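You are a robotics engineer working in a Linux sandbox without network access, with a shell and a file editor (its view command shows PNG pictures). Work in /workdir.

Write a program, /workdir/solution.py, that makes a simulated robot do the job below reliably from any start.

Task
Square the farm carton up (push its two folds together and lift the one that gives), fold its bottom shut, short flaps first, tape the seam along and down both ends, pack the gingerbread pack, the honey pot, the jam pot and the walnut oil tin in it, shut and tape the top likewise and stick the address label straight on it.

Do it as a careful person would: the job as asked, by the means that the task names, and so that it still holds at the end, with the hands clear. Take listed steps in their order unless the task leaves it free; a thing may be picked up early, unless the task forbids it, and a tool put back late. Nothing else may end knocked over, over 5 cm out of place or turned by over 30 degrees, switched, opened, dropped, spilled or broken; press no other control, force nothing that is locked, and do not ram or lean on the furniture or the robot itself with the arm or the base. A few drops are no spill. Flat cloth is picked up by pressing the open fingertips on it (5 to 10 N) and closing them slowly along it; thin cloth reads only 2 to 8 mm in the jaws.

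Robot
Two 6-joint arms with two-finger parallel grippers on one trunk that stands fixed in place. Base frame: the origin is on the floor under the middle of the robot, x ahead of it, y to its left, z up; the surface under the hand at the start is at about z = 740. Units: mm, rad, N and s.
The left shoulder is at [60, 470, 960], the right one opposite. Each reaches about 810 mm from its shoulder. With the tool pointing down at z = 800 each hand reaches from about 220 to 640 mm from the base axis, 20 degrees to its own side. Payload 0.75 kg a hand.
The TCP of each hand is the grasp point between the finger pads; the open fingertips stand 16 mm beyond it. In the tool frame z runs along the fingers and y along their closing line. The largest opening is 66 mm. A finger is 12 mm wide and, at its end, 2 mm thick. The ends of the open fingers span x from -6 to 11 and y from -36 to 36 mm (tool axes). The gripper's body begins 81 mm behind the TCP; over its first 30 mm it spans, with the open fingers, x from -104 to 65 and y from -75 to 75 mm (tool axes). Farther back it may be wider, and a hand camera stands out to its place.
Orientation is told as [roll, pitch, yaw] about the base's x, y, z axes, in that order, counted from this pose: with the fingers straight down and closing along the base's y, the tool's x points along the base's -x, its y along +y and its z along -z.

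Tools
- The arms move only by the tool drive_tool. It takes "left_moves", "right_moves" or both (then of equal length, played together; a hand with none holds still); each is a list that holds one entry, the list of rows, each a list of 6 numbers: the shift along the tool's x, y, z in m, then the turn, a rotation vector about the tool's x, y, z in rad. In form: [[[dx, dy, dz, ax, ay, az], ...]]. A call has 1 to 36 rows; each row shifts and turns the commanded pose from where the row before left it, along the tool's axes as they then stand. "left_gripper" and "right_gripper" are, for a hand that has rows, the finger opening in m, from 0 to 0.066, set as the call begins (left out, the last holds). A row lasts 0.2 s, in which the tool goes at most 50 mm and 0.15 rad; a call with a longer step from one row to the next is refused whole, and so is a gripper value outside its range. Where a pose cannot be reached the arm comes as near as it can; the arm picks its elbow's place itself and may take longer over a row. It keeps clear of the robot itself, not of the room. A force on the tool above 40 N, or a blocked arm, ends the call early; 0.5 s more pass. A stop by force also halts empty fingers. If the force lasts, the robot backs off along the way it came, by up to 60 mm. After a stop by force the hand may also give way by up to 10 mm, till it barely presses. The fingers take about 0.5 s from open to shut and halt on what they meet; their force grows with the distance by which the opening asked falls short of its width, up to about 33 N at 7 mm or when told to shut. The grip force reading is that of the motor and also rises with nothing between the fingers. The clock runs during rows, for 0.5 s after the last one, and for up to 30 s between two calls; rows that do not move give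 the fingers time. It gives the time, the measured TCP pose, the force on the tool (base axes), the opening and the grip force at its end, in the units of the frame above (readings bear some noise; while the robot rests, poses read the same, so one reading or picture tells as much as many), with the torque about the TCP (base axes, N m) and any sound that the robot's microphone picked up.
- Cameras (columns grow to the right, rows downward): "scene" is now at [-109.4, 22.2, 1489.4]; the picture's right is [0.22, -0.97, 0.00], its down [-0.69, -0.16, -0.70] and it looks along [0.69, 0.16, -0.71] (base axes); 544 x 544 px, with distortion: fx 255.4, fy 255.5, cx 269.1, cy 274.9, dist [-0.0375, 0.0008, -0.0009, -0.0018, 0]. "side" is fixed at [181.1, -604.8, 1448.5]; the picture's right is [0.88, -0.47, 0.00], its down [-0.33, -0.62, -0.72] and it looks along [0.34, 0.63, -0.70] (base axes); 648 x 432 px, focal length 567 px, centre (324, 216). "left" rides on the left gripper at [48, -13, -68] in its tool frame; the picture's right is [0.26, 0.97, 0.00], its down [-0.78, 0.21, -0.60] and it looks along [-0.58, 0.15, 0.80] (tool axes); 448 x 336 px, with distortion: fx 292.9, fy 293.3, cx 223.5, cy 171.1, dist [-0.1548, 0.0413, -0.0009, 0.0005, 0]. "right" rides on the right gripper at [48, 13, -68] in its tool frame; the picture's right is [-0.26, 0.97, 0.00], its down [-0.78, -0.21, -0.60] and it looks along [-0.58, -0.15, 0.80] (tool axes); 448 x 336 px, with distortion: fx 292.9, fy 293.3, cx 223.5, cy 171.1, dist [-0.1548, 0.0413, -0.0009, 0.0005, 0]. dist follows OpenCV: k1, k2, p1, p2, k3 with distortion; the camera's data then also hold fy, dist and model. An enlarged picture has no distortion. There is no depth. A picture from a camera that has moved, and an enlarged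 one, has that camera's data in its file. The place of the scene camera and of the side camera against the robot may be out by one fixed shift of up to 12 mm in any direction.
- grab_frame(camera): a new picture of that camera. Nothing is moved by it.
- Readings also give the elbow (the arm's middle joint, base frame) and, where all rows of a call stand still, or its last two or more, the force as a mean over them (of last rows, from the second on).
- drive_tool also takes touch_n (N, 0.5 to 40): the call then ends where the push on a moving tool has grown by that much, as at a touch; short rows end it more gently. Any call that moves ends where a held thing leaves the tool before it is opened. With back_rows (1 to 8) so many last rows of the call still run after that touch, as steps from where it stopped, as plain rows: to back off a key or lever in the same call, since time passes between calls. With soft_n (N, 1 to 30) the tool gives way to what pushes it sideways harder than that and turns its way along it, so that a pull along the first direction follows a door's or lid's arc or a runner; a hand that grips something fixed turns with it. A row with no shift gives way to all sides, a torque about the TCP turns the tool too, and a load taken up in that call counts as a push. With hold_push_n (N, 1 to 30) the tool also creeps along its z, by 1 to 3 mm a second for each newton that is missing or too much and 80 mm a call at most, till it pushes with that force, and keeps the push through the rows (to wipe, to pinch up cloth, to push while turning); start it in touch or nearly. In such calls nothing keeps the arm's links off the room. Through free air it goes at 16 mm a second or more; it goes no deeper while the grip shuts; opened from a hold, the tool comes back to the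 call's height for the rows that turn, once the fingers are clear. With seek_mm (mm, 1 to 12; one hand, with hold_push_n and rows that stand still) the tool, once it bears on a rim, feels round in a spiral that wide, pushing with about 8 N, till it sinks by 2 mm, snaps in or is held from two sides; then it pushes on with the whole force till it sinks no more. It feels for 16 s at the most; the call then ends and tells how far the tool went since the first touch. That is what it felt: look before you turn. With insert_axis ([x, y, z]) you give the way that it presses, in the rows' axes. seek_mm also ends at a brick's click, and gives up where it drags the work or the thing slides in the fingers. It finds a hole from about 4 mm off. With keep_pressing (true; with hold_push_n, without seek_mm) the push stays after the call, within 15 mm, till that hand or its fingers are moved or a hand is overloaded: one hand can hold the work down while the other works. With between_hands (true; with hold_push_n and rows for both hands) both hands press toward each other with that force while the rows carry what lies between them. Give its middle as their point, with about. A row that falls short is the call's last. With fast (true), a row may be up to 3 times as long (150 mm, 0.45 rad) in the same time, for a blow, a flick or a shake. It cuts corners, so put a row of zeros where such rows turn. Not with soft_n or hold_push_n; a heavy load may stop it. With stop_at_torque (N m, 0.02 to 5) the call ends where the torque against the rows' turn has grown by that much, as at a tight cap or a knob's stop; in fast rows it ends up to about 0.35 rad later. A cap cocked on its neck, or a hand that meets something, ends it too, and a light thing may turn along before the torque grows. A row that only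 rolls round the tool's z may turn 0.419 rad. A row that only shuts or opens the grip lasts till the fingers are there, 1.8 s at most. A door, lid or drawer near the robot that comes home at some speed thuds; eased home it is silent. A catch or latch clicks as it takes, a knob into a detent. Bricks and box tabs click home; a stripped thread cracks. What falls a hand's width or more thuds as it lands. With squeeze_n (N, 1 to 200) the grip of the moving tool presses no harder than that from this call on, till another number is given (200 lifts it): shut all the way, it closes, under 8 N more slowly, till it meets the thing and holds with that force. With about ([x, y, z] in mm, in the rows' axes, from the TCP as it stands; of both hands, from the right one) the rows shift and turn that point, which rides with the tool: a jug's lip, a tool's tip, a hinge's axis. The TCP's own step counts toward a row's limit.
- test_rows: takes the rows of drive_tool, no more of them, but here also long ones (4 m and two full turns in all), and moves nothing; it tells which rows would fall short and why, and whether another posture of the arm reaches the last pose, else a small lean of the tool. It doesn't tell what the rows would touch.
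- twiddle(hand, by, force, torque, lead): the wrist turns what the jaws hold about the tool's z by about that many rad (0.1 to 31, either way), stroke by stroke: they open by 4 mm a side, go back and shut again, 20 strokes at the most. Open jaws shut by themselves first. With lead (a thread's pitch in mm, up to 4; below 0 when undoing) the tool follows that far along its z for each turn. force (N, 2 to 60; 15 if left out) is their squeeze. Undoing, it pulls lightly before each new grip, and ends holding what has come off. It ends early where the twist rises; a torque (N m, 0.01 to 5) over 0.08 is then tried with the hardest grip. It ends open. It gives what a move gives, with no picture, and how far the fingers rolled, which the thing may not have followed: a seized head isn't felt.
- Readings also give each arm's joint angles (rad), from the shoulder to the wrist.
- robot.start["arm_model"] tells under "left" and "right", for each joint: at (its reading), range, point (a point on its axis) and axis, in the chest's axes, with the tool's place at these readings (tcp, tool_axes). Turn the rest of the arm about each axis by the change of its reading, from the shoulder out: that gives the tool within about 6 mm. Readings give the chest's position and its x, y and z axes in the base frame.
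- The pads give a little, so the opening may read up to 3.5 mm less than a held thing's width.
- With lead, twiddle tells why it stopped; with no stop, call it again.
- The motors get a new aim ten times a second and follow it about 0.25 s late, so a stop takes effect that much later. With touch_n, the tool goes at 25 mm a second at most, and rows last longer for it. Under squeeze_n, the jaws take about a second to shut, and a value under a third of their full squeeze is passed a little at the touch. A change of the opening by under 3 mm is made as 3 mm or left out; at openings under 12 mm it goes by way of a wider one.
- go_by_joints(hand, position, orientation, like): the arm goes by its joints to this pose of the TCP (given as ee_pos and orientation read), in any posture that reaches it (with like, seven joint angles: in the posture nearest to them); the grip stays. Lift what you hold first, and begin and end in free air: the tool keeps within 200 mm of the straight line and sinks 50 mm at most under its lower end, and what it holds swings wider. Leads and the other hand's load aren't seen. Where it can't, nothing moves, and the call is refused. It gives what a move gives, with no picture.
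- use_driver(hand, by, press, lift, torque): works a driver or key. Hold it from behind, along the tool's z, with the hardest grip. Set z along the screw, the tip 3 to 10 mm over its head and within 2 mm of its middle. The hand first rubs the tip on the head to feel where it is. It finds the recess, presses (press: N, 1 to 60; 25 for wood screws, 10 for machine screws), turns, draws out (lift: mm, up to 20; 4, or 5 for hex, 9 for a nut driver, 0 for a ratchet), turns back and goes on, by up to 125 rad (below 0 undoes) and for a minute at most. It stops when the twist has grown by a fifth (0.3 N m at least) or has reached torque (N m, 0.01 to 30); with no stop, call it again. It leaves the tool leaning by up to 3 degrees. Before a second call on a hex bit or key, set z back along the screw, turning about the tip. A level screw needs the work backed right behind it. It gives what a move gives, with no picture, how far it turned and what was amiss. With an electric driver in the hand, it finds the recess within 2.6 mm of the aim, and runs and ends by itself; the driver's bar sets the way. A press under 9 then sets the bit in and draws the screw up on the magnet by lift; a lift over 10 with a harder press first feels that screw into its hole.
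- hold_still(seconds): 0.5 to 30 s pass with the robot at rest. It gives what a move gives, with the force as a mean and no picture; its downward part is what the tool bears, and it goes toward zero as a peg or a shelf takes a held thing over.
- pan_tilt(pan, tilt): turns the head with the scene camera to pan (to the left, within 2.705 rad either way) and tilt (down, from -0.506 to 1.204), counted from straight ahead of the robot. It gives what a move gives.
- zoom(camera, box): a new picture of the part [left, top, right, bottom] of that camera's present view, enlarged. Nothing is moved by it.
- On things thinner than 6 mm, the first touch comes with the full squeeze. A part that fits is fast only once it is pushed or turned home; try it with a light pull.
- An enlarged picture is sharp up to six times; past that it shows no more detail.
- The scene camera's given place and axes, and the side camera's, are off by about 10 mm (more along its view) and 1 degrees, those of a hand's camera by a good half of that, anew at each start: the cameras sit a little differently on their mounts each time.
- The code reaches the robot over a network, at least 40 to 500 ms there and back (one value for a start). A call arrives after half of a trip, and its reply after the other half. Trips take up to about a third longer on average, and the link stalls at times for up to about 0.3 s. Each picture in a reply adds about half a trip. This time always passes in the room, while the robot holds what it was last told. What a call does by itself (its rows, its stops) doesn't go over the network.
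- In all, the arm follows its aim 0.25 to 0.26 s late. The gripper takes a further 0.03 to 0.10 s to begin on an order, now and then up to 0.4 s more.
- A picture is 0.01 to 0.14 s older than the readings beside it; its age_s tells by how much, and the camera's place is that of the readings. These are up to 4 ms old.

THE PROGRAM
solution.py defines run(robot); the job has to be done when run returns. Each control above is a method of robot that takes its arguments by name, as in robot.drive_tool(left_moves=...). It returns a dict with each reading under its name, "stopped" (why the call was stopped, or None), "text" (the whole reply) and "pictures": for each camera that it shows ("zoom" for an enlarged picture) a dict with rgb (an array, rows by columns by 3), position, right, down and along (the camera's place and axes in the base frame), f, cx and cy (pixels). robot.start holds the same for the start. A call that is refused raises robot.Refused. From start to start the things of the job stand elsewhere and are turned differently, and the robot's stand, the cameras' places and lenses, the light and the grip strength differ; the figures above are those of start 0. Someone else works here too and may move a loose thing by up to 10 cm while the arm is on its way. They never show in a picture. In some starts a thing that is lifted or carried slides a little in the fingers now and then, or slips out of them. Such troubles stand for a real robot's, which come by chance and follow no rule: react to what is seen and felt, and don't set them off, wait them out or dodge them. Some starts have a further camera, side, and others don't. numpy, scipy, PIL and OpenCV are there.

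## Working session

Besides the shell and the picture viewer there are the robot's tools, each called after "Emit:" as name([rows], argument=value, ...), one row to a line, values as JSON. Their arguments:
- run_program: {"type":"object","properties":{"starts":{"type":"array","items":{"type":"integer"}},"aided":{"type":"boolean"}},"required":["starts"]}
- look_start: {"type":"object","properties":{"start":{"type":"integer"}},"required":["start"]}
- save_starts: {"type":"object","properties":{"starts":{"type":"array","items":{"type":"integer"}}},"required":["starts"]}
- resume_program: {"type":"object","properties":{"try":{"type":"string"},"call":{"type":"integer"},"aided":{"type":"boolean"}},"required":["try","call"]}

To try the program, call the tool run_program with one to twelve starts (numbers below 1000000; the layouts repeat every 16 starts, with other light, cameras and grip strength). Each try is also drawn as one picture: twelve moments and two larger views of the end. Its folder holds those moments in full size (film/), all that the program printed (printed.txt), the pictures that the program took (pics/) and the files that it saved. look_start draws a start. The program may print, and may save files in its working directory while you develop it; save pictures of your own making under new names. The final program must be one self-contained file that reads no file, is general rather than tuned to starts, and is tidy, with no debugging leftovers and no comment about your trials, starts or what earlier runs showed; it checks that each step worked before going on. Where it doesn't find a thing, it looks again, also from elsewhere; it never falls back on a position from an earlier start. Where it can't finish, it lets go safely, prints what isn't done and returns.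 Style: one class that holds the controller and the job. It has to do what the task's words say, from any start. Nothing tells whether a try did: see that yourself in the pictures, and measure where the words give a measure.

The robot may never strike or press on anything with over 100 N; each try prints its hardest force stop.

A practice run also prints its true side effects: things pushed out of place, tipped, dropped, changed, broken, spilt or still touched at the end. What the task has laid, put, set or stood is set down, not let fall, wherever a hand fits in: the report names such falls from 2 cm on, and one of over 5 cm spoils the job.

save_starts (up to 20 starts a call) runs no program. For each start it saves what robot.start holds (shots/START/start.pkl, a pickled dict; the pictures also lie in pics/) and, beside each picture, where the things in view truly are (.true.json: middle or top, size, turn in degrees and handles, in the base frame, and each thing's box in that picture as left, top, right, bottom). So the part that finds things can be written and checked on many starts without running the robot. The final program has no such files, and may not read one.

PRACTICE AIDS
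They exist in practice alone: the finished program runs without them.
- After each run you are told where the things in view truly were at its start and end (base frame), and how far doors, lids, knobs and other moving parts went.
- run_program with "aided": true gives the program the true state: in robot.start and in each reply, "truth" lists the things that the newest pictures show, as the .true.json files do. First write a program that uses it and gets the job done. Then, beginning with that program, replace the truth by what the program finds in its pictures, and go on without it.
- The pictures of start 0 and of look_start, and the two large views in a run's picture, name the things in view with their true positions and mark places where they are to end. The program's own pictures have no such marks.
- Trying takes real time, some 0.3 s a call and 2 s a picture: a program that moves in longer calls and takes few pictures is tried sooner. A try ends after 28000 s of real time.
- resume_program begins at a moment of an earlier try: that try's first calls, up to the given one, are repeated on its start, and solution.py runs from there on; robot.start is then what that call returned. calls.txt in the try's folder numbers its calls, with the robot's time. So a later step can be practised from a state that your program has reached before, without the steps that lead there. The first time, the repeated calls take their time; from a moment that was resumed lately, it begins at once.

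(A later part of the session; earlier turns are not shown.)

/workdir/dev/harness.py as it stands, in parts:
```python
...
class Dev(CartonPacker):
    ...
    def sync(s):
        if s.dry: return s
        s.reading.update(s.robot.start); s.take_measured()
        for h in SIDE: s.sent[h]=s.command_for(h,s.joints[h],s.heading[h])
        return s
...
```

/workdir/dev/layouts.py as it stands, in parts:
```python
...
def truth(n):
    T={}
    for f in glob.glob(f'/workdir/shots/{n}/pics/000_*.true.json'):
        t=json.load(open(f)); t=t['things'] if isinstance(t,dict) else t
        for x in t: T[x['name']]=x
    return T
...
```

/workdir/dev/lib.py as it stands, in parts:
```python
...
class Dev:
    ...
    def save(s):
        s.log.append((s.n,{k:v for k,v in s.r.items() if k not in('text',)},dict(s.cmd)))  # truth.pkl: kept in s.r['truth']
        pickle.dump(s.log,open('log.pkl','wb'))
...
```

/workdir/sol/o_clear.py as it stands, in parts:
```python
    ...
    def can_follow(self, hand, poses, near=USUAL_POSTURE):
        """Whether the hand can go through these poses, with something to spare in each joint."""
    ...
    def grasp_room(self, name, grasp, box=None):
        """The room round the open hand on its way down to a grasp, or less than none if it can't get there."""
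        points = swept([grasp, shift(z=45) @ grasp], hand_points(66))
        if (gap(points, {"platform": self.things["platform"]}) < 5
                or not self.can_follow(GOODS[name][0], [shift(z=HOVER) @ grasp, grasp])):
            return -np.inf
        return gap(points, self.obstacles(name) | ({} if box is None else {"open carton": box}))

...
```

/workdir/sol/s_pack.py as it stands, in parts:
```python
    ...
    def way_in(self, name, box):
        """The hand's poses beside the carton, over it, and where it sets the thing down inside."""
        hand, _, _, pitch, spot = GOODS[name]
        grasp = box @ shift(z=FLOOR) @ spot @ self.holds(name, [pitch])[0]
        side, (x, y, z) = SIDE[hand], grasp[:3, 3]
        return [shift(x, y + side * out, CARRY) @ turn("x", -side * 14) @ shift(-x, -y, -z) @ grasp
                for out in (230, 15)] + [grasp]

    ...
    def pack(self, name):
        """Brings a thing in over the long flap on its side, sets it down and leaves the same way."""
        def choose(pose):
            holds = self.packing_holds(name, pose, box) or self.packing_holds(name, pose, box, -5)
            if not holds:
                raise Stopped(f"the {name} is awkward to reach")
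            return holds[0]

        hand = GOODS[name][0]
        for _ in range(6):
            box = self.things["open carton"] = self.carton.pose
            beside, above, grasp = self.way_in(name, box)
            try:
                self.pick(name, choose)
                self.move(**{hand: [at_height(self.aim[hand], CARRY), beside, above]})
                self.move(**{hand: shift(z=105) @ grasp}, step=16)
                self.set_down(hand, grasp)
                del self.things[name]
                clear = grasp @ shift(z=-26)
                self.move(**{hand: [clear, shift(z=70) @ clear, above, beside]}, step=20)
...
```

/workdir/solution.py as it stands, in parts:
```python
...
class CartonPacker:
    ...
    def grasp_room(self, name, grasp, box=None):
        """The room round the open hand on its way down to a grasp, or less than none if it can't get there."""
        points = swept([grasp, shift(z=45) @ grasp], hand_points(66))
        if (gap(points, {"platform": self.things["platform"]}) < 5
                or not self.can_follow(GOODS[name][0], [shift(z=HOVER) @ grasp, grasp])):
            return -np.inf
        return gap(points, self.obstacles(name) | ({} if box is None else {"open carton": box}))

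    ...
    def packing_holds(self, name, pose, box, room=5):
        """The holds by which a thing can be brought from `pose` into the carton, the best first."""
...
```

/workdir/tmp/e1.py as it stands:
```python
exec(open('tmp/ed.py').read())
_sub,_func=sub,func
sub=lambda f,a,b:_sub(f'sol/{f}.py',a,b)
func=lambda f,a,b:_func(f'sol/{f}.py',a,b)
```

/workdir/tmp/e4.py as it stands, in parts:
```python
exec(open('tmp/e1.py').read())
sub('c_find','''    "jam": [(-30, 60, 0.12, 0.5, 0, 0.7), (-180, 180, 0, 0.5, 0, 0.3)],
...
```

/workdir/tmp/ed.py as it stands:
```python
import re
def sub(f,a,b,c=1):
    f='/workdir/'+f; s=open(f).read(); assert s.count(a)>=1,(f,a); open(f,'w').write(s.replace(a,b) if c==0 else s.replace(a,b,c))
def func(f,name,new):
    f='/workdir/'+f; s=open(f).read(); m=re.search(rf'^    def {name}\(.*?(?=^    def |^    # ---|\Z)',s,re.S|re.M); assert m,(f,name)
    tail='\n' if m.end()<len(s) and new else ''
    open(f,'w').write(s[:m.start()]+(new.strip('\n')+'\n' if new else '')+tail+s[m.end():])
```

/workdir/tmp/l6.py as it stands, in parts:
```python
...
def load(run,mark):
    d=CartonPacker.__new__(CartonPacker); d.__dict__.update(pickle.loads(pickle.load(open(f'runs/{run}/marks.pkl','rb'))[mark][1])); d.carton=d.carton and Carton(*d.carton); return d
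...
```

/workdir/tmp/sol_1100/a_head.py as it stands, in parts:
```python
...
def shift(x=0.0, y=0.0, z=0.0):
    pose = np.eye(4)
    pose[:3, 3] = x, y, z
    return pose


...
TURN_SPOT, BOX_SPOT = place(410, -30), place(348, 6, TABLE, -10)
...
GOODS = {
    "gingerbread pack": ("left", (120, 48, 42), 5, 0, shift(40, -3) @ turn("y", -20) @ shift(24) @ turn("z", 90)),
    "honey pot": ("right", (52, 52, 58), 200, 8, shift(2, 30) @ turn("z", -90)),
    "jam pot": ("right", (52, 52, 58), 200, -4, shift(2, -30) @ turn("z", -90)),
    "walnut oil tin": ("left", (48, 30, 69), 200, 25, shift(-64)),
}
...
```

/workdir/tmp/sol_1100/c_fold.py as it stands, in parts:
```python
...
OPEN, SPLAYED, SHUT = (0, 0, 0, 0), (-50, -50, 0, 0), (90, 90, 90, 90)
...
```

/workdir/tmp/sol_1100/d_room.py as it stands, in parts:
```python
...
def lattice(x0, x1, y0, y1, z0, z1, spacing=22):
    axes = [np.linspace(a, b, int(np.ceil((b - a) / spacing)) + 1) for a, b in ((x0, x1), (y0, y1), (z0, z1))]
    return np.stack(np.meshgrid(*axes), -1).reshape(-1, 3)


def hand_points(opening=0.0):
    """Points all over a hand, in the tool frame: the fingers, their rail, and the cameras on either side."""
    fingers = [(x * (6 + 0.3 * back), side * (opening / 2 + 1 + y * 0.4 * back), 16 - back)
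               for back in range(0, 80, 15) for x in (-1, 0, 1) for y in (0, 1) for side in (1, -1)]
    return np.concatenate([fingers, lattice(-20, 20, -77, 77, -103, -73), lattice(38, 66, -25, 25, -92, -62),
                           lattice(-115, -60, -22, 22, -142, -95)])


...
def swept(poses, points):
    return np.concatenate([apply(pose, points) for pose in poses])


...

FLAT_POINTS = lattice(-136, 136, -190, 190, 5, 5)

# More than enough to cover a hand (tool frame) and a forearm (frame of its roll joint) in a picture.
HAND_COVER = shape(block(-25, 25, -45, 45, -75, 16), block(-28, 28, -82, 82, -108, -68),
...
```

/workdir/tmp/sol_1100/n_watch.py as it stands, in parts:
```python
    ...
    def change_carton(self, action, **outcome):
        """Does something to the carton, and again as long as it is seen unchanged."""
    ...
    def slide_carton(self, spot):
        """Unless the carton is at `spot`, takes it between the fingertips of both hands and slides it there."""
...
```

```bash
cd /workdir; python3 - <<'E'
exec(open('tmp/e1.py').read())
sub('s_pack','''            box = self.things["open carton"] = self.carton.pose
''','''            if not self.can_follow(hand, self.way_in(name, self.carton.pose)):
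                self.slide_carton(BOX_SPOT)
                self.change_carton(self.splay_long_flaps, flaps=SPLAYED)
            box = self.things["open carton"] = self.carton.pose
''')
sub('o_clear','''        points = swept([grasp, shift(z=45) @ grasp], hand_points(66))
''','''        points = swept([grasp, shift(z=45) @ grasp], np.concatenate([hand_points(66), WRIST_POINTS]))
''')
sub('d_room','''FLAT_POINTS = lattice(-136, 136, -190, 190, 5, 5)
''','''FLAT_POINTS = lattice(-136, 136, -190, 190, 5, 5)
WRIST_POINTS = lattice(-36, 36, -36, 36, -250, -140, 36)
''')
E
dev/b 5 <<'E'
@safely
def run(robot):
    d=Dev(robot,'164_start112','over').sync(); d.verbose=0
    if d.dry: return
    d.change_carton(d.splay_long_flaps, flaps=SPLAYED)
    for k in list(GOODS)[:3]: d.pack(k)
    d.slide_carton(shift(10,-42)@BOX_SPOT); print(P(d.carton.pose),d.carton.flaps)
    d.pack('walnut oil tin'); print(d.n,P(d.carton.pose),d.carton.flaps,d.truth.get('walnut oil tin'))
E
```

```text
dry ok
resume 164_start112 401
```

Emit:
resume_program(try="164_start112", call=401, aided=true)

```text
start 112: the program ran to its end; ended at 951 s after 104 calls; force stops 0; side effects: none; picture: runs/169_start112/film.png
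truly, at the start (base frame, mm): farm carton middle [375.0, 26.0, 742.0], turned -11.0 degrees; gingerbread pack middle [371.0, 338.0, 761.0], turned 119.0 degrees; farm carton inside top [365.0, -22.0, 823.0], turned -11.0 degrees; honey pot middle [317.0, -243.0, 769.0], turned 121.0 degrees; jam pot middle [632.0, -264.0, 769.0], turned -9.0 degrees; walnut oil tin middle [270.0, 254.0, 774.0], turned -99.0 degrees; address label middle [544.0, 269.0, 815.0], turned -104.0 degrees; farm carton left bottom flap middle [327.0, -58.0, 748.0], turned to 0.0 degrees (shut 90.0, open 0.0); farm carton front bottom flap middle [356.0, -68.0, 742.0], turned to 0.0 degrees (shut 90.0, open 0.0); farm carton left wall middle [346.0, 32.0, 748.0], turned to 2.0 degrees (shut 90.0, open 0.0); farm carton back bottom flap middle [513.0, -100.0, 751.0], turned to 0.0 degrees (shut 90.0, open 0.0); farm carton left top flap middle [364.0, 123.0, 748.0], turned to 0.0 degrees (shut 90.0, open 0.0); farm carton front top flap middle [394.0, 121.0, 742.0], turned to 0.0 degrees (shut 90.0, open 0.0); farm carton back wall middle [532.0, -5.0, 751.0], turned to 178.0 degrees (shut 90.0, open 0.0); farm carton right wall middle [562.0, -11.0, 745.0], turned to 2.0 degrees (shut 90.0, open 0.0); label feeder middle [576.0, 261.0, 777.0], turned -104.0 degrees
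truly, at the end (base frame, mm): farm carton middle [337.0, -78.0, 797.0], turned 170.0 degrees; gingerbread pack middle [412.0, -8.0, 768.0], turned 80.0 degrees; farm carton inside top [351.0, 2.0, 748.0], turned 170.0 degrees; honey pot middle [355.0, 29.0, 772.0], turned 142.0 degrees; jam pot middle [347.0, -27.0, 772.0], turned -124.0 degrees; walnut oil tin middle [287.0, 14.0, 782.0], turned 170.0 degrees; address label middle [544.0, 269.0, 815.0], turned -104.0 degrees; red tape gun middle [466.0, -439.0, 769.0], turned 1.0 degrees; farm carton back top flap middle [367.0, 116.0, 878.0], turned to -52.8 degrees (shut 90.0, open 0.0); farm carton front top flap middle [331.0, -110.0, 877.0], turned to -53.2 degrees (shut 90.0, open 0.0)
truly, parts that move: farm carton left bottom flap turns from 90 (shut) to 0 (open) degrees: 0 at the start, 0 to 115.1 on the way, 89.7 at the end; farm carton front bottom flap turns from 90 (shut) to 0 (open) degrees: 0 at the start, -9 to 90.3 on the way, 90 at the end; farm carton left wall turns from 90 (shut) to 0 (open) degrees: 2 at the start, 2 to 131.9 on the way, 88.5 at the end; farm carton back bottom flap turns from 90 (shut) to 0 (open) degrees: 0 at the start, -11.2 to 90.3 on the way, 90 at the end; farm carton left top flap turns from 90 (shut) to 0 (open) degrees: 0 at the start, 0 to 0.4 on the way, 0.2 at the end; farm carton front top flap turns from 90 (shut) to 0 (open) degrees: 0 at the start, -99.2 to 9.8 on the way, -53.2 at the end; farm carton back wall turns from 90 (shut) to 0 (open) degrees: 178 at the start, 48.1 to 178 on the way, 91.5 at the end; farm carton right wall turns from 90 (shut) to 0 (open) degrees: 2 at the start, 2 to 131.9 on the way, 88.5 at the end
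(364,-31,-10) (np.int64(-38), np.int64(-43), np.int64(2), np.int64(0))
505 (351,6,-10) (np.int64(-52), np.int64(-52), np.int64(1), np.int64(0)) {'name': 'walnut oil tin', 'centre': [287.0, 14.0, 782.0], 'size': [48.0, 30.0, 69.0], 'yaw': 170.0, 'tilt': 0, 'foot_top_z': [747.0, 816.0]}
```

```bash
cd /workdir; dev/final; cat > tmp/l7.py <<'E'
from l6 import *
W=solution.WRIST_POINTS; n=0
for r in sorted(glob.glob('runs/15[78]_*'))+sorted(glob.glob('runs/164_*')):
    for mark in ('cal','over'):
        try: d=load(r[5:],mark)
        except KeyError: continue
        for name in GOODS:
            res=[]
            for w in (W,W[:0]):
                solution.WRIST_POINTS=w
                h=d.packing_holds(name,d.things[name],BOX_SPOT if mark=='cal' else d.carton.pose); res.append(h[0] if h else np.zeros((4,4)))
            n+=1
            if not np.allclose(*res): print(r,mark,name,[x.any() for x in res])
print(n)
E
python3 tmp/l7.py; awk 'length>120{print FILENAME": "FNR}' solution.py; cp -r sol tmp/sol_1205
```

```text
2098 solution.py
188
```

```bash
cd /workdir; dev/final; tail -6 solution.py; grep -c "harness\|pickle" solution.py
```

```text
2098 solution.py
                return
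        print("; ".join(["The carton is packed, taped and labelled", *self.mishaps]) + ".")


def run(robot):
    CartonPacker(robot).do_job()
0
```

Emit:
run_program(starts=[119,120,121,122,123,124,125,126,127,128])

```text
start 119: the program ran to its end; ended at 924 s after 526 calls; force stops 0; side effects: none; picture: runs/170_start119/film.png
truly, at the start (base frame, mm): farm carton middle [355.0, 1.0, 742.0], turned -98.0 degrees; gingerbread pack middle [386.0, 346.0, 761.0], turned -158.0 degrees; farm carton inside top [306.0, 8.0, 823.0], turned -98.0 degrees; honey pot middle [367.0, -349.0, 769.0], turned 76.0 degrees; jam pot middle [553.0, -354.0, 769.0], turned -130.0 degrees; walnut oil tin middle [630.0, 96.0, 774.0], turned 21.0 degrees; address label middle [470.0, 186.0, 815.0], turned -92.0 degrees; farm carton back wall middle [333.0, -158.0, 751.0], turned to 178.0 degrees (shut 90.0, open 0.0); farm carton back top flap middle [429.0, -171.0, 751.0], turned to 0.0 degrees (shut 90.0, open 0.0); farm carton back bottom flap middle [238.0, -144.0, 751.0], turned to 0.0 degrees (shut 90.0, open 0.0); farm carton left bottom flap middle [268.0, 43.0, 748.0], turned to 0.0 degrees (shut 90.0, open 0.0); farm carton front top flap middle [450.0, -12.0, 742.0], turned to 0.0 degrees (shut 90.0, open 0.0); farm carton front bottom flap middle [260.0, 14.0, 742.0], turned to 0.0 degrees (shut 90.0, open 0.0); farm carton left wall middle [359.0, 31.0, 748.0], turned to 2.0 degrees (shut 90.0, open 0.0); farm carton left top flap middle [451.0, 18.0, 748.0], turned to 0.0 degrees (shut 90.0, open 0.0); label feeder middle [503.0, 184.0, 777.0], turned -92.0 degrees
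truly, at the end (base frame, mm): farm carton middle [346.0, -86.0, 797.0], turned 171.0 degrees; gingerbread pack middle [421.0, -12.0, 768.0], turned -99.0 degrees; farm carton inside top [359.0, -6.0, 748.0], turned 171.0 degrees; honey pot middle [363.0, 24.0, 772.0], turned 84.0 degrees; jam pot middle [355.0, -38.0, 772.0], turned -124.0 degrees; walnut oil tin middle [295.0, 4.0, 782.0], turned -8.0 degrees; address label middle [363.0, 30.0, 855.0], turned -100.0 degrees; red tape gun middle [428.0, -562.0, 769.0], turned 2.0 degrees
truly, parts that move: farm carton back wall turns from 90 (shut) to 0 (open) degrees: 178 at the start, 46.5 to 178 on the way, 91.6 at the end; farm carton back top flap turns from 90 (shut) to 0 (open) degrees: 0 at the start, -97.8 to 90.3 on the way, 90.3 at the end; farm carton back bottom flap turns from 90 (shut) to 0 (open) degrees: 0 at the start, -10.7 to 90.3 on the way, 90 at the end; farm carton left bottom flap turns from 90 (shut) to 0 (open) degrees: 0 at the start, 0 to 115.4 on the way, 89.7 at the end; farm carton front top flap turns from 90 (shut) to 0 (open) degrees: 0 at the start, -99.1 to 90.3 on the way, 90 at the end; farm carton front bottom flap turns from 90 (shut) to 0 (open) degrees: 0 at the start, -9.4 to 90.3 on the way, 90 at the end; farm carton left wall turns from 90 (shut) to 0 (open) degrees: 2 at the start, 2 to 133.5 on the way, 88.4 at the end; farm carton left top flap turns from 90 (shut) to 0 (open) degrees: 0 at the start, 0 to 112.3 on the way, 90 at the end
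The carton is packed, taped and labelled.

start 120: the program ran to its end; ended at 1147 s after 533 calls; force stops 0; side effects: none; picture: runs/170_start120/film.png
truly, at the start (base frame, mm): farm carton middle [450.0, -40.0, 742.0], turned -90.0 degrees; gingerbread pack middle [372.0, 336.0, 761.0], turned 129.0 degrees; farm carton inside top [400.0, -40.0, 823.0], turned -90.0 degrees; honey pot middle [328.0, -372.0, 769.0], turned -177.0 degrees; jam pot middle [514.0, -386.0, 769.0], turned -32.0 degrees; walnut oil tin middle [431.0, 117.0, 774.0], turned 152.0 degrees; address label middle [548.0, 200.0, 815.0], turned -90.0 degrees; farm carton back bottom flap middle [354.0, -200.0, 751.0], turned to 0.0 degrees (shut 90.0, open 0.0); farm carton front bottom flap middle [354.0, -40.0, 742.0], turned to 0.0 degrees (shut 90.0, open 0.0); farm carton back wall middle [450.0, -200.0, 751.0], turned to 178.0 degrees (shut 90.0, open 0.0); farm carton left bottom flap middle [358.0, -10.0, 748.0], turned to 0.0 degrees (shut 90.0, open 0.0); farm carton left wall middle [450.0, -10.0, 748.0], turned to 2.0 degrees (shut 90.0, open 0.0); farm carton back top flap middle [546.0, -200.0, 751.0], turned to 0.0 degrees (shut 90.0, open 0.0); farm carton front top flap middle [546.0, -40.0, 742.0], turned to 0.0 degrees (shut 90.0, open 0.0); farm carton left top flap middle [542.0, -10.0, 748.0], turned to 0.0 degrees (shut 90.0, open 0.0); label feeder middle [581.0, 200.0, 777.0], turned -90.0 degrees
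truly, at the end (base frame, mm): farm carton middle [342.0, -93.0, 797.0], turned 169.0 degrees; gingerbread pack middle [411.0, -25.0, 768.0], turned 78.0 degrees; farm carton inside top [358.0, -13.0, 748.0], turned 169.0 degrees; honey pot middle [359.0, 16.0, 772.0], turned -173.0 degrees; jam pot middle [348.0, -42.0, 772.0], turned -27.0 degrees; walnut oil tin middle [291.0, -1.0, 782.0], turned 169.0 degrees; address label middle [359.0, 25.0, 855.0], turned -101.0 degrees; red tape gun middle [477.0, -511.0, 769.0], turned 4.0 degrees
truly, parts that move: farm carton back bottom flap turns from 90 (shut) to 0 (open) degrees: 0 at the start, -15.9 to 90.3 on the way, 90 at the end; farm carton front bottom flap turns from 90 (shut) to 0 (open) degrees: 0 at the start, -7.9 to 90.3 on the way, 90 at the end; farm carton back wall turns from 90 (shut) to 0 (open) degrees: 178 at the start, 47.6 to 178 on the way, 92.1 at the end; farm carton left bottom flap turns from 90 (shut) to 0 (open) degrees: 0 at the start, 0 to 114 on the way, 89.7 at the end; farm carton left wall turns from 90 (shut) to 0 (open) degrees: 2 at the start, 2 to 132.4 on the way, 87.9 at the end; farm carton back top flap turns from 90 (shut) to 0 (open) degrees: 0 at the start, -98.1 to 90.3 on the way, 90.3 at the end; farm carton front top flap turns from 90 (shut) to 0 (open) degrees: 0 at the start, -98.4 to 90.3 on the way, 89.9 at the end; farm carton left top flap turns from 90 (shut) to 0 (open) degrees: 0 at the start, -1.3 to 111.2 on the way, 90 at the end
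The carton is packed, taped and labelled.

start 121: the program ran to its end; ended at 988 s after 510 calls; force stops 0; side effects: none; picture: runs/170_start121/film.png
truly, at the start (base frame, mm): farm carton middle [438.0, 39.0, 742.0], turned -104.0 degrees; gingerbread pack middle [307.0, 352.0, 761.0], turned -106.0 degrees; farm carton inside top [390.0, 50.0, 823.0], turned -104.0 degrees; honey pot middle [291.0, -316.0, 769.0], turned -117.0 degrees; jam pot middle [568.0, -313.0, 769.0], turned -39.0 degrees; walnut oil tin middle [287.0, 227.0, 774.0], turned 71.0 degrees; address label middle [447.0, 257.0, 815.0], turned -76.0 degrees; farm carton back bottom flap middle [307.0, -94.0, 751.0], turned to 0.0 degrees (shut 90.0, open 0.0); farm carton back wall middle [400.0, -117.0, 751.0], turned to 178.0 degrees (shut 90.0, open 0.0); farm carton front bottom flap middle [345.0, 62.0, 742.0], turned to 0.0 degrees (shut 90.0, open 0.0); farm carton back top flap middle [494.0, -140.0, 751.0], turned to 0.0 degrees (shut 90.0, open 0.0); farm carton left bottom flap middle [356.0, 90.0, 748.0], turned to 0.0 degrees (shut 90.0, open 0.0); farm carton left wall middle [446.0, 68.0, 748.0], turned to 2.0 degrees (shut 90.0, open 0.0); farm carton front top flap middle [532.0, 16.0, 742.0], turned to 0.0 degrees (shut 90.0, open 0.0); farm carton left top flap middle [535.0, 46.0, 748.0], turned to 0.0 degrees (shut 90.0, open 0.0); label feeder middle [479.0, 265.0, 777.0], turned -76.0 degrees
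truly, at the end (base frame, mm): farm carton middle [350.0, -88.0, 797.0], turned 171.0 degrees; gingerbread pack middle [418.0, -15.0, 768.0], turned -102.0 degrees; farm carton inside top [363.0, -7.0, 748.0], turned 171.0 degrees; honey pot middle [367.0, 22.0, 772.0], turned -115.0 degrees; jam pot middle [359.0, -37.0, 772.0], turned -19.0 degrees; walnut oil tin middle [297.0, 3.0, 782.0], turned -9.0 degrees; address label middle [364.0, 29.0, 855.0], turned -100.0 degrees; red tape gun middle [473.0, -489.0, 769.0], turned -9.0 degrees; label feeder middle [479.0, 265.0, 777.0], turned -76.0 degrees
truly, parts that move: farm carton back bottom flap turns from 90 (shut) to 0 (open) degrees: 0 at the start, -9.2 to 90.3 on the way, 90 at the end; farm carton back wall turns from 90 (shut) to 0 (open) degrees: 178 at the start, 48.3 to 178 on the way, 91.9 at the end; farm carton front bottom flap turns from 90 (shut) to 0 (open) degrees: 0 at the start, -9.1 to 90.3 on the way, 90 at the end; farm carton back top flap turns from 90 (shut) to 0 (open) degrees: 0 at the start, -97.8 to 90.3 on the way, 90.3 at the end; farm carton left bottom flap turns from 90 (shut) to 0 (open) degrees: 0 at the start, 0 to 115.1 on the way, 89.7 at the end; farm carton left wall turns from 90 (shut) to 0 (open) degrees: 2 at the start, 2 to 131.7 on the way, 88.1 at the end; farm carton front top flap turns from 90 (shut) to 0 (open) degrees: 0 at the start, -97.6 to 90.3 on the way, 90 at the end; farm carton left top flap turns from 90 (shut) to 0 (open) degrees: 0 at the start, 0 to 112.5 on the way, 90 at the end
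The carton is packed, taped and labelled.

start 122: the program ran to its end; ended at 610 s after 370 calls; force stops 0; side effects: none; picture: runs/170_start122/film.png
truly, at the start (base frame, mm): farm carton middle [274.0, -55.0, 742.0], turned -68.0 degrees; gingerbread pack middle [279.0, 168.0, 761.0], turned 160.0 degrees; farm carton inside top [228.0, -74.0, 823.0], turned -68.0 degrees; honey pot middle [214.0, -417.0, 769.0], turned 2.0 degrees; jam pot middle [308.0, -416.0, 769.0], turned -97.0 degrees; walnut oil tin middle [340.0, 261.0, 774.0], turned 65.0 degrees; address label middle [539.0, 67.0, 815.0], turned -81.0 degrees; farm carton back wall middle [334.0, -203.0, 751.0], turned to 178.0 degrees (shut 90.0, open 0.0); farm carton back top flap middle [424.0, -166.0, 751.0], turned to 0.0 degrees (shut 90.0, open 0.0); farm carton back bottom flap middle [245.0, -239.0, 751.0], turned to 0.0 degrees (shut 90.0, open 0.0); farm carton left top flap middle [348.0, 8.0, 748.0], turned to 0.0 degrees (shut 90.0, open 0.0); farm carton left wall middle [262.0, -27.0, 748.0], turned to 2.0 degrees (shut 90.0, open 0.0); farm carton front top flap middle [363.0, -18.0, 742.0], turned to 0.0 degrees (shut 90.0, open 0.0); farm carton left bottom flap middle [177.0, -62.0, 748.0], turned to 0.0 degrees (shut 90.0, open 0.0); farm carton front bottom flap middle [185.0, -91.0, 742.0], turned to 0.0 degrees (shut 90.0, open 0.0); leaflet middle [678.0, -241.0, 873.0], turned -104.0 degrees
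truly, at the end (base frame, mm): farm carton middle [406.0, -86.0, 836.0], turned 163.0 degrees; gingerbread pack middle [352.0, 359.0, 761.0], turned 180.0 degrees; farm carton inside top [447.0, -7.0, 802.0], turned 163.0 degrees; honey pot middle [214.0, -417.0, 769.0], turned 2.0 degrees; jam pot middle [429.0, -422.0, 769.0], turned -98.0 degrees; walnut oil tin middle [340.0, 261.0, 774.0], turned 65.0 degrees; address label middle [539.0, 67.0, 815.0], turned -81.0 degrees; red tape gun middle [430.0, -587.0, 769.0], turned -11.0 degrees; farm carton front top flap middle [364.0, -87.0, 923.0], turned to 0.6 degrees (shut 90.0, open 0.0); farm carton back top flap middle [397.0, 72.0, 941.0], turned to -0.4 degrees (shut 90.0, open 0.0)
truly, parts that move: farm carton back wall turns from 90 (shut) to 0 (open) degrees: 178 at the start, 46.6 to 178 on the way, 92.4 at the end; farm carton back top flap turns from 90 (shut) to 0 (open) degrees: 0 at the start, -1.3 to 1.3 on the way, -0.4 at the end; farm carton back bottom flap turns from 90 (shut) to 0 (open) degrees: 0 at the start, -10.1 to 90.3 on the way, 86.8 at the end; farm carton left top flap turns from 90 (shut) to 0 (open) degrees: 0 at the start, 0 to 0.1 on the way, 0.1 at the end; farm carton left wall turns from 90 (shut) to 0 (open) degrees: 2 at the start, 2 to 133.4 on the way, 87.6 at the end; farm carton front top flap turns from 90 (shut) to 0 (open) degrees: 0 at the start, -1 to 3.8 on the way, 0.6 at the end; farm carton left bottom flap turns from 90 (shut) to 0 (open) degrees: 0 at the start, 0 to 114.7 on the way, 89.6 at the end; farm carton front bottom flap turns from 90 (shut) to 0 (open) degrees: 0 at the start, -9.2 to 90.3 on the way, 86.3 at the end
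Stopped, because the carton stays as it was. Not done: packing, shutting and taping the top, sticking the label on, putting the tape gun in its place.

start 123: the program ran to its end; ended at 952 s after 538 calls; force stops 0; side effects: none; picture: runs/170_start123/film.png
truly, at the start (base frame, mm): gingerbread pack middle [387.0, 261.0, 761.0], turned 153.0 degrees; farm carton inside top [262.0, 49.0, 823.0], turned -99.0 degrees; honey pot middle [315.0, -329.0, 769.0], turned -44.0 degrees; jam pot middle [463.0, -335.0, 769.0], turned -163.0 degrees; walnut oil tin middle [571.0, 112.0, 774.0], turned 166.0 degrees; address label middle [524.0, 265.0, 815.0], turned -120.0 degrees; farm carton left top flap middle [407.0, 57.0, 748.0], turned to 0.0 degrees (shut 90.0, open 0.0); farm carton left wall middle [315.0, 71.0, 748.0], turned to 2.0 degrees (shut 90.0, open 0.0); label feeder middle [553.0, 248.0, 777.0], turned -120.0 degrees; farm carton front top flap middle [406.0, 27.0, 742.0], turned to 0.0 degrees (shut 90.0, open 0.0); farm carton left bottom flap middle [224.0, 85.0, 748.0], turned to 0.0 degrees (shut 90.0, open 0.0); farm carton front bottom flap middle [216.0, 56.0, 742.0], turned to 0.0 degrees (shut 90.0, open 0.0); farm carton back wall middle [287.0, -117.0, 751.0], turned to 178.0 degrees (shut 90.0, open 0.0); farm carton back bottom flap middle [191.0, -102.0, 751.0], turned to 0.0 degrees (shut 90.0, open 0.0); farm carton right wall middle [282.0, -147.0, 745.0], turned to 2.0 degrees (shut 90.0, open 0.0); farm carton back top flap middle [382.0, -131.0, 751.0], turned to 0.0 degrees (shut 90.0, open 0.0)
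truly, at the end (base frame, mm): farm carton middle [346.0, -89.0, 797.0], turned 172.0 degrees; gingerbread pack middle [417.0, -14.0, 768.0], turned -100.0 degrees; farm carton inside top [358.0, -8.0, 748.0], turned 172.0 degrees; honey pot middle [361.0, 22.0, 772.0], turned -22.0 degrees; jam pot middle [353.0, -40.0, 772.0], turned -156.0 degrees; walnut oil tin middle [299.0, 1.0, 782.0], turned 171.0 degrees; address label middle [362.0, 34.0, 855.0], turned -98.0 degrees; red tape gun middle [367.0, -478.0, 769.0], turned -6.0 degrees
truly, parts that move: farm carton left top flap turns from 90 (shut) to 0 (open) degrees: 0 at the start, 0 to 112 on the way, 90 at the end; farm carton left wall turns from 90 (shut) to 0 (open) degrees: 2 at the start, 2 to 133 on the way, 88.6 at the end; farm carton front top flap turns from 90 (shut) to 0 (open) degrees: 0 at the start, -99.3 to 90.3 on the way, 90 at the end; farm carton left bottom flap turns from 90 (shut) to 0 (open) degrees: 0 at the start, 0 to 115.7 on the way, 89.7 at the end; farm carton front bottom flap turns from 90 (shut) to 0 (open) degrees: 0 at the start, -9.4 to 90.3 on the way, 90 at the end; farm carton back wall turns from 90 (shut) to 0 (open) degrees: 178 at the start, 47 to 178 on the way, 91.4 at the end; farm carton back bottom flap turns from 90 (shut) to 0 (open) degrees: 0 at the start, -10.7 to 90.3 on the way, 90 at the end; farm carton right wall turns from 90 (shut) to 0 (open) degrees: 2 at the start, 2 to 133 on the way, 88.6 at the end
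The carton is packed, taped and labelled.

start 124: the program ran to its end; ended at 946 s after 536 calls; force stops 0; side effects: none; picture: runs/170_start124/film.png
truly, at the start (base frame, mm): farm carton middle [400.0, -40.0, 742.0], turned -90.0 degrees; gingerbread pack middle [360.0, 322.0, 761.0], turned -69.0 degrees; farm carton inside top [350.0, -40.0, 823.0], turned -90.0 degrees; honey pot middle [310.0, -380.0, 769.0], turned -90.0 degrees; jam pot middle [384.0, -382.0, 769.0], turned -62.0 degrees; walnut oil tin middle [252.0, 181.0, 774.0], turned 102.0 degrees; address label middle [498.0, 200.0, 815.0], turned -90.0 degrees; farm carton left bottom flap middle [308.0, -10.0, 748.0], turned to 0.0 degrees (shut 90.0, open 0.0); farm carton left wall middle [400.0, -10.0, 748.0], turned to 2.0 degrees (shut 90.0, open 0.0); label feeder middle [531.0, 200.0, 777.0], turned -90.0 degrees; farm carton front bottom flap middle [304.0, -40.0, 742.0], turned to 0.0 degrees (shut 90.0, open 0.0); farm carton left top flap middle [492.0, -10.0, 748.0], turned to 0.0 degrees (shut 90.0, open 0.0); farm carton back bottom flap middle [304.0, -200.0, 751.0], turned to 0.0 degrees (shut 90.0, open 0.0); farm carton front top flap middle [496.0, -40.0, 742.0], turned to 0.0 degrees (shut 90.0, open 0.0); farm carton right bottom flap middle [308.0, -230.0, 745.0], turned to -0.0 degrees (shut 90.0, open 0.0); farm carton back wall middle [400.0, -200.0, 751.0], turned to 178.0 degrees (shut 90.0, open 0.0)
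truly, at the end (base frame, mm): farm carton middle [352.0, -87.0, 797.0], turned 172.0 degrees; gingerbread pack middle [426.0, -14.0, 768.0], turned -97.0 degrees; farm carton inside top [363.0, -6.0, 748.0], turned 172.0 degrees; honey pot middle [366.0, 22.0, 772.0], turned -82.0 degrees; jam pot middle [360.0, -39.0, 772.0], turned -55.0 degrees; walnut oil tin middle [301.0, 1.0, 782.0], turned -9.0 degrees; address label middle [366.0, 31.0, 855.0], turned -99.0 degrees; red tape gun middle [425.0, -517.0, 769.0], turned 4.0 degrees
truly, parts that move: farm carton left bottom flap turns from 90 (shut) to 0 (open) degrees: 0 at the start, -0.9 to 115.8 on the way, 89.7 at the end; farm carton left wall turns from 90 (shut) to 0 (open) degrees: 2 at the start, 2 to 134 on the way, 88.9 at the end; farm carton front bottom flap turns from 90 (shut) to 0 (open) degrees: 0 at the start, -9 to 90.3 on the way, 90 at the end; farm carton left top flap turns from 90 (shut) to 0 (open) degrees: 0 at the start, 0 to 112.9 on the way, 90 at the end; farm carton back bottom flap turns from 90 (shut) to 0 (open) degrees: 0 at the start, -11.2 to 90.3 on the way, 90 at the end; farm carton front top flap turns from 90 (shut) to 0 (open) degrees: 0 at the start, -100.2 to 90.3 on the way, 90 at the end; farm carton right bottom flap turns from 90 (shut) to 0 (open) degrees: -0 at the start, -0.8 to 116.9 on the way, 89.7 at the end; farm carton back wall turns from 90 (shut) to 0 (open) degrees: 178 at the start, 46 to 178 on the way, 91.1 at the end
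The carton is packed, taped and labelled.

start 125: the program ran to its end; ended at 1221 s after 653 calls; force stops 0; side effects: none; picture: runs/170_start125/film.png
truly, at the start (base frame, mm): gingerbread pack middle [252.0, 254.0, 761.0], turned -9.0 degrees; farm carton inside top [255.0, 34.0, 823.0], turned -79.0 degrees; honey pot middle [326.0, -258.0, 769.0], turned -73.0 degrees; jam pot middle [480.0, -259.0, 769.0], turned -63.0 degrees; walnut oil tin middle [340.0, 421.0, 774.0], turned -41.0 degrees; address label middle [520.0, 270.0, 815.0], turned -67.0 degrees; label feeder middle [550.0, 283.0, 777.0], turned -67.0 degrees; farm carton left top flap middle [389.0, 92.0, 748.0], turned to 0.0 degrees (shut 90.0, open 0.0); farm carton back wall middle [336.0, -113.0, 751.0], turned to 178.0 degrees (shut 90.0, open 0.0); farm carton back bottom flap middle [241.0, -132.0, 751.0], turned to 0.0 degrees (shut 90.0, open 0.0); farm carton front top flap middle [398.0, 63.0, 742.0], turned to 0.0 degrees (shut 90.0, open 0.0); farm carton left wall middle [298.0, 73.0, 748.0], turned to 2.0 degrees (shut 90.0, open 0.0); farm carton right wall middle [342.0, -143.0, 745.0], turned to 2.0 degrees (shut 90.0, open 0.0); farm carton right bottom flap middle [251.0, -161.0, 745.0], turned to -0.0 degrees (shut 90.0, open 0.0); farm carton back top flap middle [430.0, -94.0, 751.0], turned to 0.0 degrees (shut 90.0, open 0.0); farm carton front bottom flap middle [210.0, 25.0, 742.0], turned to 0.0 degrees (shut 90.0, open 0.0)
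truly, at the end (base frame, mm): farm carton middle [347.0, -80.0, 797.0], turned 171.0 degrees; gingerbread pack middle [418.0, -2.0, 768.0], turned 82.0 degrees; farm carton inside top [359.0, 0.0, 748.0], turned 171.0 degrees; honey pot middle [361.0, 30.0, 772.0], turned -65.0 degrees; jam pot middle [352.0, -31.0, 772.0], turned -70.0 degrees; walnut oil tin middle [298.0, 12.0, 782.0], turned -9.0 degrees; address label middle [363.0, 38.0, 855.0], turned -99.0 degrees; red tape gun middle [469.0, -418.0, 769.0], turned 3.0 degrees
truly, parts that move: farm carton left top flap turns from 90 (shut) to 0 (open) degrees: 0 at the start, 0 to 113 on the way, 90 at the end; farm carton back wall turns from 90 (shut) to 0 (open) degrees: 178 at the start, 46.9 to 178 on the way, 92 at the end; farm carton back bottom flap turns from 90 (shut) to 0 (open) degrees: 0 at the start, -11.9 to 90.3 on the way, 90 at the end; farm carton front top flap turns from 90 (shut) to 0 (open) degrees: 0 at the start, -99.6 to 90.3 on the way, 90 at the end; farm carton left wall turns from 90 (shut) to 0 (open) degrees: 2 at the start, 2 to 133.1 on the way, 88 at the end; farm carton right wall turns from 90 (shut) to 0 (open) degrees: 2 at the start, 2 to 133.1 on the way, 88 at the end; farm carton right bottom flap turns from 90 (shut) to 0 (open) degrees: -0 at the start, -1.9 to 116.9 on the way, 89.7 at the end; farm carton back top flap turns from 90 (shut) to 0 (open) degrees: 0 at the start, -100.2 to 90.3 on the way, 90.3 at the end
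The carton is packed, taped and labelled.

start 126: the program ran to its end; ended at 1058 s after 534 calls; force stops 0; side effects: none; picture: runs/170_start126/film.png
truly, at the start (base frame, mm): farm carton middle [473.0, -89.0, 742.0], turned -88.0 degrees; gingerbread pack middle [352.0, 246.0, 761.0], turned -10.0 degrees; farm carton inside top [424.0, -91.0, 823.0], turned -88.0 degrees; honey pot middle [360.0, -451.0, 769.0], turned -60.0 degrees; jam pot middle [452.0, -417.0, 769.0], turned -36.0 degrees; walnut oil tin middle [383.0, 86.0, 774.0], turned -2.0 degrees; address label middle [634.0, 120.0, 815.0], turned -64.0 degrees; farm carton left bottom flap middle [380.0, -63.0, 748.0], turned to 0.0 degrees (shut 90.0, open 0.0); farm carton front bottom flap middle [377.0, -93.0, 742.0], turned to 0.0 degrees (shut 90.0, open 0.0); farm carton left wall middle [472.0, -59.0, 748.0], turned to 2.0 degrees (shut 90.0, open 0.0); farm carton right bottom flap middle [389.0, -283.0, 745.0], turned to -0.0 degrees (shut 90.0, open 0.0); farm carton back bottom flap middle [384.0, -253.0, 751.0], turned to 0.0 degrees (shut 90.0, open 0.0); farm carton back wall middle [480.0, -249.0, 751.0], turned to 178.0 degrees (shut 90.0, open 0.0); farm carton left top flap middle [565.0, -55.0, 748.0], turned to 0.0 degrees (shut 90.0, open 0.0); farm carton back top flap middle [576.0, -245.0, 751.0], turned to 0.0 degrees (shut 90.0, open 0.0); farm carton front top flap middle [570.0, -85.0, 742.0], turned to 0.0 degrees (shut 90.0, open 0.0)
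truly, at the end (base frame, mm): farm carton middle [351.0, -153.0, 797.0], turned 169.0 degrees; gingerbread pack middle [427.0, -85.0, 768.0], turned 79.0 degrees; farm carton inside top [366.0, -73.0, 748.0], turned 169.0 degrees; honey pot middle [370.0, -42.0, 772.0], turned -54.0 degrees; jam pot middle [362.0, -104.0, 772.0], turned -32.0 degrees; walnut oil tin middle [302.0, -62.0, 782.0], turned -10.0 degrees; address label middle [367.0, -33.0, 855.0], turned -101.0 degrees; red tape gun middle [530.0, -603.0, 769.0], turned -5.0 degrees
truly, parts that move: farm carton left bottom flap turns from 90 (shut) to 0 (open) degrees: 0 at the start, -0.2 to 115.9 on the way, 89.7 at the end; farm carton front bottom flap turns from 90 (shut) to 0 (open) degrees: 0 at the start, -9.3 to 90.3 on the way, 90 at the end; farm carton left wall turns from 90 (shut) to 0 (open) degrees: 2 at the start, 2 to 133.7 on the way, 88.4 at the end; farm carton right bottom flap turns from 90 (shut) to 0 (open) degrees: -0 at the start, -0 to 119.6 on the way, 89.7 at the end; farm carton back bottom flap turns from 90 (shut) to 0 (open) degrees: 0 at the start, -11.3 to 90.3 on the way, 90 at the end; farm carton back wall turns from 90 (shut) to 0 (open) degrees: 178 at the start, 46.3 to 178 on the way, 91.6 at the end; farm carton left top flap turns from 90 (shut) to 0 (open) degrees: 0 at the start, 0 to 114.9 on the way, 90 at the end; farm carton back top flap turns from 90 (shut) to 0 (open) degrees: 0 at the start, -101.8 to 90.3 on the way, 90.3 at the end
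The carton is packed, taped and labelled.

start 127: the program ran to its end; ended at 901 s after 518 calls; force stops 0; side effects: none; picture: runs/170_start127/film.png
truly, at the start (base frame, mm): farm carton middle [333.0, 18.0, 742.0], turned -95.0 degrees; gingerbread pack middle [268.0, 350.0, 761.0], turned -80.0 degrees; farm carton inside top [283.0, 22.0, 823.0], turned -95.0 degrees; honey pot middle [379.0, -346.0, 769.0], turned -155.0 degrees; jam pot middle [284.0, -328.0, 769.0], turned 17.0 degrees; walnut oil tin middle [287.0, 206.0, 774.0], turned -134.0 degrees; address label middle [475.0, 212.0, 815.0], turned -90.0 degrees; label feeder middle [508.0, 212.0, 777.0], turned -90.0 degrees; farm carton back wall middle [319.0, -141.0, 751.0], turned to 178.0 degrees (shut 90.0, open 0.0); farm carton back top flap middle [415.0, -150.0, 751.0], turned to 0.0 degrees (shut 90.0, open 0.0); farm carton back bottom flap middle [223.0, -133.0, 751.0], turned to 0.0 degrees (shut 90.0, open 0.0); farm carton left wall middle [336.0, 48.0, 748.0], turned to 2.0 degrees (shut 90.0, open 0.0); farm carton front top flap middle [429.0, 9.0, 742.0], turned to 0.0 degrees (shut 90.0, open 0.0); farm carton left top flap middle [428.0, 40.0, 748.0], turned to 0.0 degrees (shut 90.0, open 0.0); farm carton front bottom flap middle [237.0, 27.0, 742.0], turned to 0.0 degrees (shut 90.0, open 0.0); farm carton left bottom flap middle [243.0, 56.0, 748.0], turned to 0.0 degrees (shut 90.0, open 0.0)
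truly, at the end (base frame, mm): farm carton middle [345.0, -90.0, 797.0], turned 171.0 degrees; gingerbread pack middle [411.0, -20.0, 768.0], turned -100.0 degrees; farm carton inside top [358.0, -9.0, 748.0], turned 171.0 degrees; honey pot middle [357.0, 22.0, 772.0], turned -117.0 degrees; jam pot middle [348.0, -38.0, 772.0], turned 23.0 degrees; walnut oil tin middle [293.0, -1.0, 782.0], turned 171.0 degrees; address label middle [359.0, 27.0, 855.0], turned -99.0 degrees; red tape gun middle [468.0, -475.0, 769.0], turned -4.0 degrees
truly, parts that move: farm carton back wall turns from 90 (shut) to 0 (open) degrees: 178 at the start, 46.4 to 178 on the way, 92.2 at the end; farm carton back top flap turns from 90 (shut) to 0 (open) degrees: 0 at the start, -95.6 to 90.3 on the way, 90.3 at the end; farm carton back bottom flap turns from 90 (shut) to 0 (open) degrees: 0 at the start, -9.1 to 90.3 on the way, 90 at the end; farm carton left wall turns from 90 (shut) to 0 (open) degrees: 2 at the start, 2 to 133.6 on the way, 87.8 at the end; farm carton front top flap turns from 90 (shut) to 0 (open) degrees: 0 at the start, -97.6 to 90.3 on the way, 90 at the end; farm carton left top flap turns from 90 (shut) to 0 (open) degrees: 0 at the start, 0 to 110.1 on the way, 90 at the end; farm carton front bottom flap turns from 90 (shut) to 0 (open) degrees: 0 at the start, -9.3 to 90.3 on the way, 90 at the end; farm carton left bottom flap turns from 90 (shut) to 0 (open) degrees: 0 at the start, 0 to 115.7 on the way, 89.7 at the end
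The carton is packed, taped and labelled.

start 128: the program ran to its end; ended at 1023 s after 566 calls; force stops 0; side effects: none; picture: runs/170_start128/film.png
truly, at the start (base frame, mm): farm carton middle [375.0, 26.0, 742.0], turned -11.0 degrees; gingerbread pack middle [371.0, 338.0, 761.0], turned 119.0 degrees; farm carton inside top [365.0, -22.0, 823.0], turned -11.0 degrees; honey pot middle [317.0, -242.0, 769.0], turned 121.0 degrees; jam pot middle [633.0, -263.0, 769.0], turned -9.0 degrees; walnut oil tin middle [270.0, 254.0, 774.0], turned -99.0 degrees; address label middle [544.0, 269.0, 815.0], turned -104.0 degrees; farm carton left bottom flap middle [327.0, -58.0, 748.0], turned to 0.0 degrees (shut 90.0, open 0.0); farm carton front bottom flap middle [356.0, -68.0, 742.0], turned to 0.0 degrees (shut 90.0, open 0.0); farm carton left wall middle [346.0, 32.0, 748.0], turned to 2.0 degrees (shut 90.0, open 0.0); farm carton back bottom flap middle [513.0, -100.0, 751.0], turned to 0.0 degrees (shut 90.0, open 0.0); farm carton left top flap middle [364.0, 123.0, 748.0], turned to 0.0 degrees (shut 90.0, open 0.0); farm carton front top flap middle [394.0, 121.0, 742.0], turned to 0.0 degrees (shut 90.0, open 0.0); farm carton back wall middle [532.0, -5.0, 751.0], turned to 178.0 degrees (shut 90.0, open 0.0); label feeder middle [576.0, 261.0, 777.0], turned -104.0 degrees; farm carton back top flap middle [551.0, 89.0, 751.0], turned to 0.0 degrees (shut 90.0, open 0.0)
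truly, at the end (base frame, mm): farm carton middle [345.0, -89.0, 797.0], turned 172.0 degrees; gingerbread pack middle [415.0, -17.0, 768.0], turned 81.0 degrees; farm carton inside top [357.0, -9.0, 748.0], turned 172.0 degrees; honey pot middle [360.0, 20.0, 772.0], turned 144.0 degrees; jam pot middle [351.0, -38.0, 772.0], turned -108.0 degrees; walnut oil tin middle [292.0, 1.0, 782.0], turned 172.0 degrees; address label middle [364.0, 29.0, 855.0], turned -99.0 degrees; red tape gun middle [458.0, -437.0, 769.0], turned 4.0 degrees
truly, parts that move: farm carton left bottom flap turns from 90 (shut) to 0 (open) degrees: 0 at the start, 0 to 114.7 on the way, 89.7 at the end; farm carton front bottom flap turns from 90 (shut) to 0 (open) degrees: 0 at the start, -9.1 to 90.3 on the way, 90 at the end; farm carton left wall turns from 90 (shut) to 0 (open) degrees: 2 at the start, 2 to 132.2 on the way, 88.1 at the end; farm carton back bottom flap turns from 90 (shut) to 0 (open) degrees: 0 at the start, -10.4 to 90.3 on the way, 90 at the end; farm carton left top flap turns from 90 (shut) to 0 (open) degrees: 0 at the start, 0 to 111.6 on the way, 90 at the end; farm carton front top flap turns from 90 (shut) to 0 (open) degrees: 0 at the start, -97.9 to 90.3 on the way, 90 at the end; farm carton back wall turns from 90 (shut) to 0 (open) degrees: 178 at the start, 47.8 to 178 on the way, 91.9 at the end; farm carton back top flap turns from 90 (shut) to 0 (open) degrees: 0 at the start, -98 to 90.3 on the way, 90.3 at the end
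The carton is packed, taped and labelled.
```

```bash
cd /workdir; cp solution.py tmp/final_170.py; cat tmp/ends.py; python3 tmp/ends.py 170; cp tmp/m.png tmp/m2.png; tail -62 runs/170_start122/calls.txt | awk '{printf "%s:%s ", $1, substr($4,1,1)}'; ls runs/170_start122/pics | grep png | tail -12 | tr '\n' ' '; python3 - <<'E'
from PIL import Image
import numpy as np,glob
fs=sorted(glob.glob('/workdir/runs/170_start122/pics/*_zoom.png'))[-8:]
t=[np.array(Image.open(f).convert('RGB').resize((360,360))) for f in fs]
Image.fromarray(np.vstack([np.hstack(t[:4]),np.hstack(t[4:])])).save('/workdir/tmp/m.png')
E
```

```text
import glob,sys
from PIL import Image,ImageDraw
R=sorted(glob.glob(f'/workdir/runs/{sys.argv[1]}_*')); c=4; w=380
W=Image.new('RGB',(c*w,-(-len(R)//c)*w))
for k,r in enumerate(R):
    f=sorted(glob.glob(r+'/pics/*zoom.png'),key=lambda f:int(f.split('/')[-1].split('_')[0]))[-1]
    a=Image.open(f).convert('RGB'); a=a.crop((70,70,474,474)).resize((w,w),Image.LANCZOS); ImageDraw.Draw(a).text((4,4),r.split('start')[1],fill=(255,255,0)); W.paste(a,(k%c*w,k//c*w))
W.save('/workdir/tmp/m.png')
309:z 310:g 311:g 312:d 313:d 314:d 315:d 316:d 317:d 318:d 319:d 320:d 321:d 322:d 323:g 324:g 325:z 326:z 327:z 328:g 329:g 330:d 331:d 332:d 333:d 334:d 335:d 336:d 337:d 338:d 339:d 340:d 341:g 342:g 343:z 344:d 345:d 346:d 347:d 348:g 349:g 350:z 351:d 352:d 353:d 354:d 355:g 356:g 357:z 358:d 359:d 360:d 361:d 362:g 363:g 364:z 365:d 366:d 367:d 368:d 369:g 370:g 339_zoom.png 340_zoom.png 341_zoom.png 352_zoom.png 353_zoom.png 370_zoom.png 371_zoom.png 372_zoom.png 389_zoom.png 396_zoom.png 403_zoom.png 411_zoom.png 
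```

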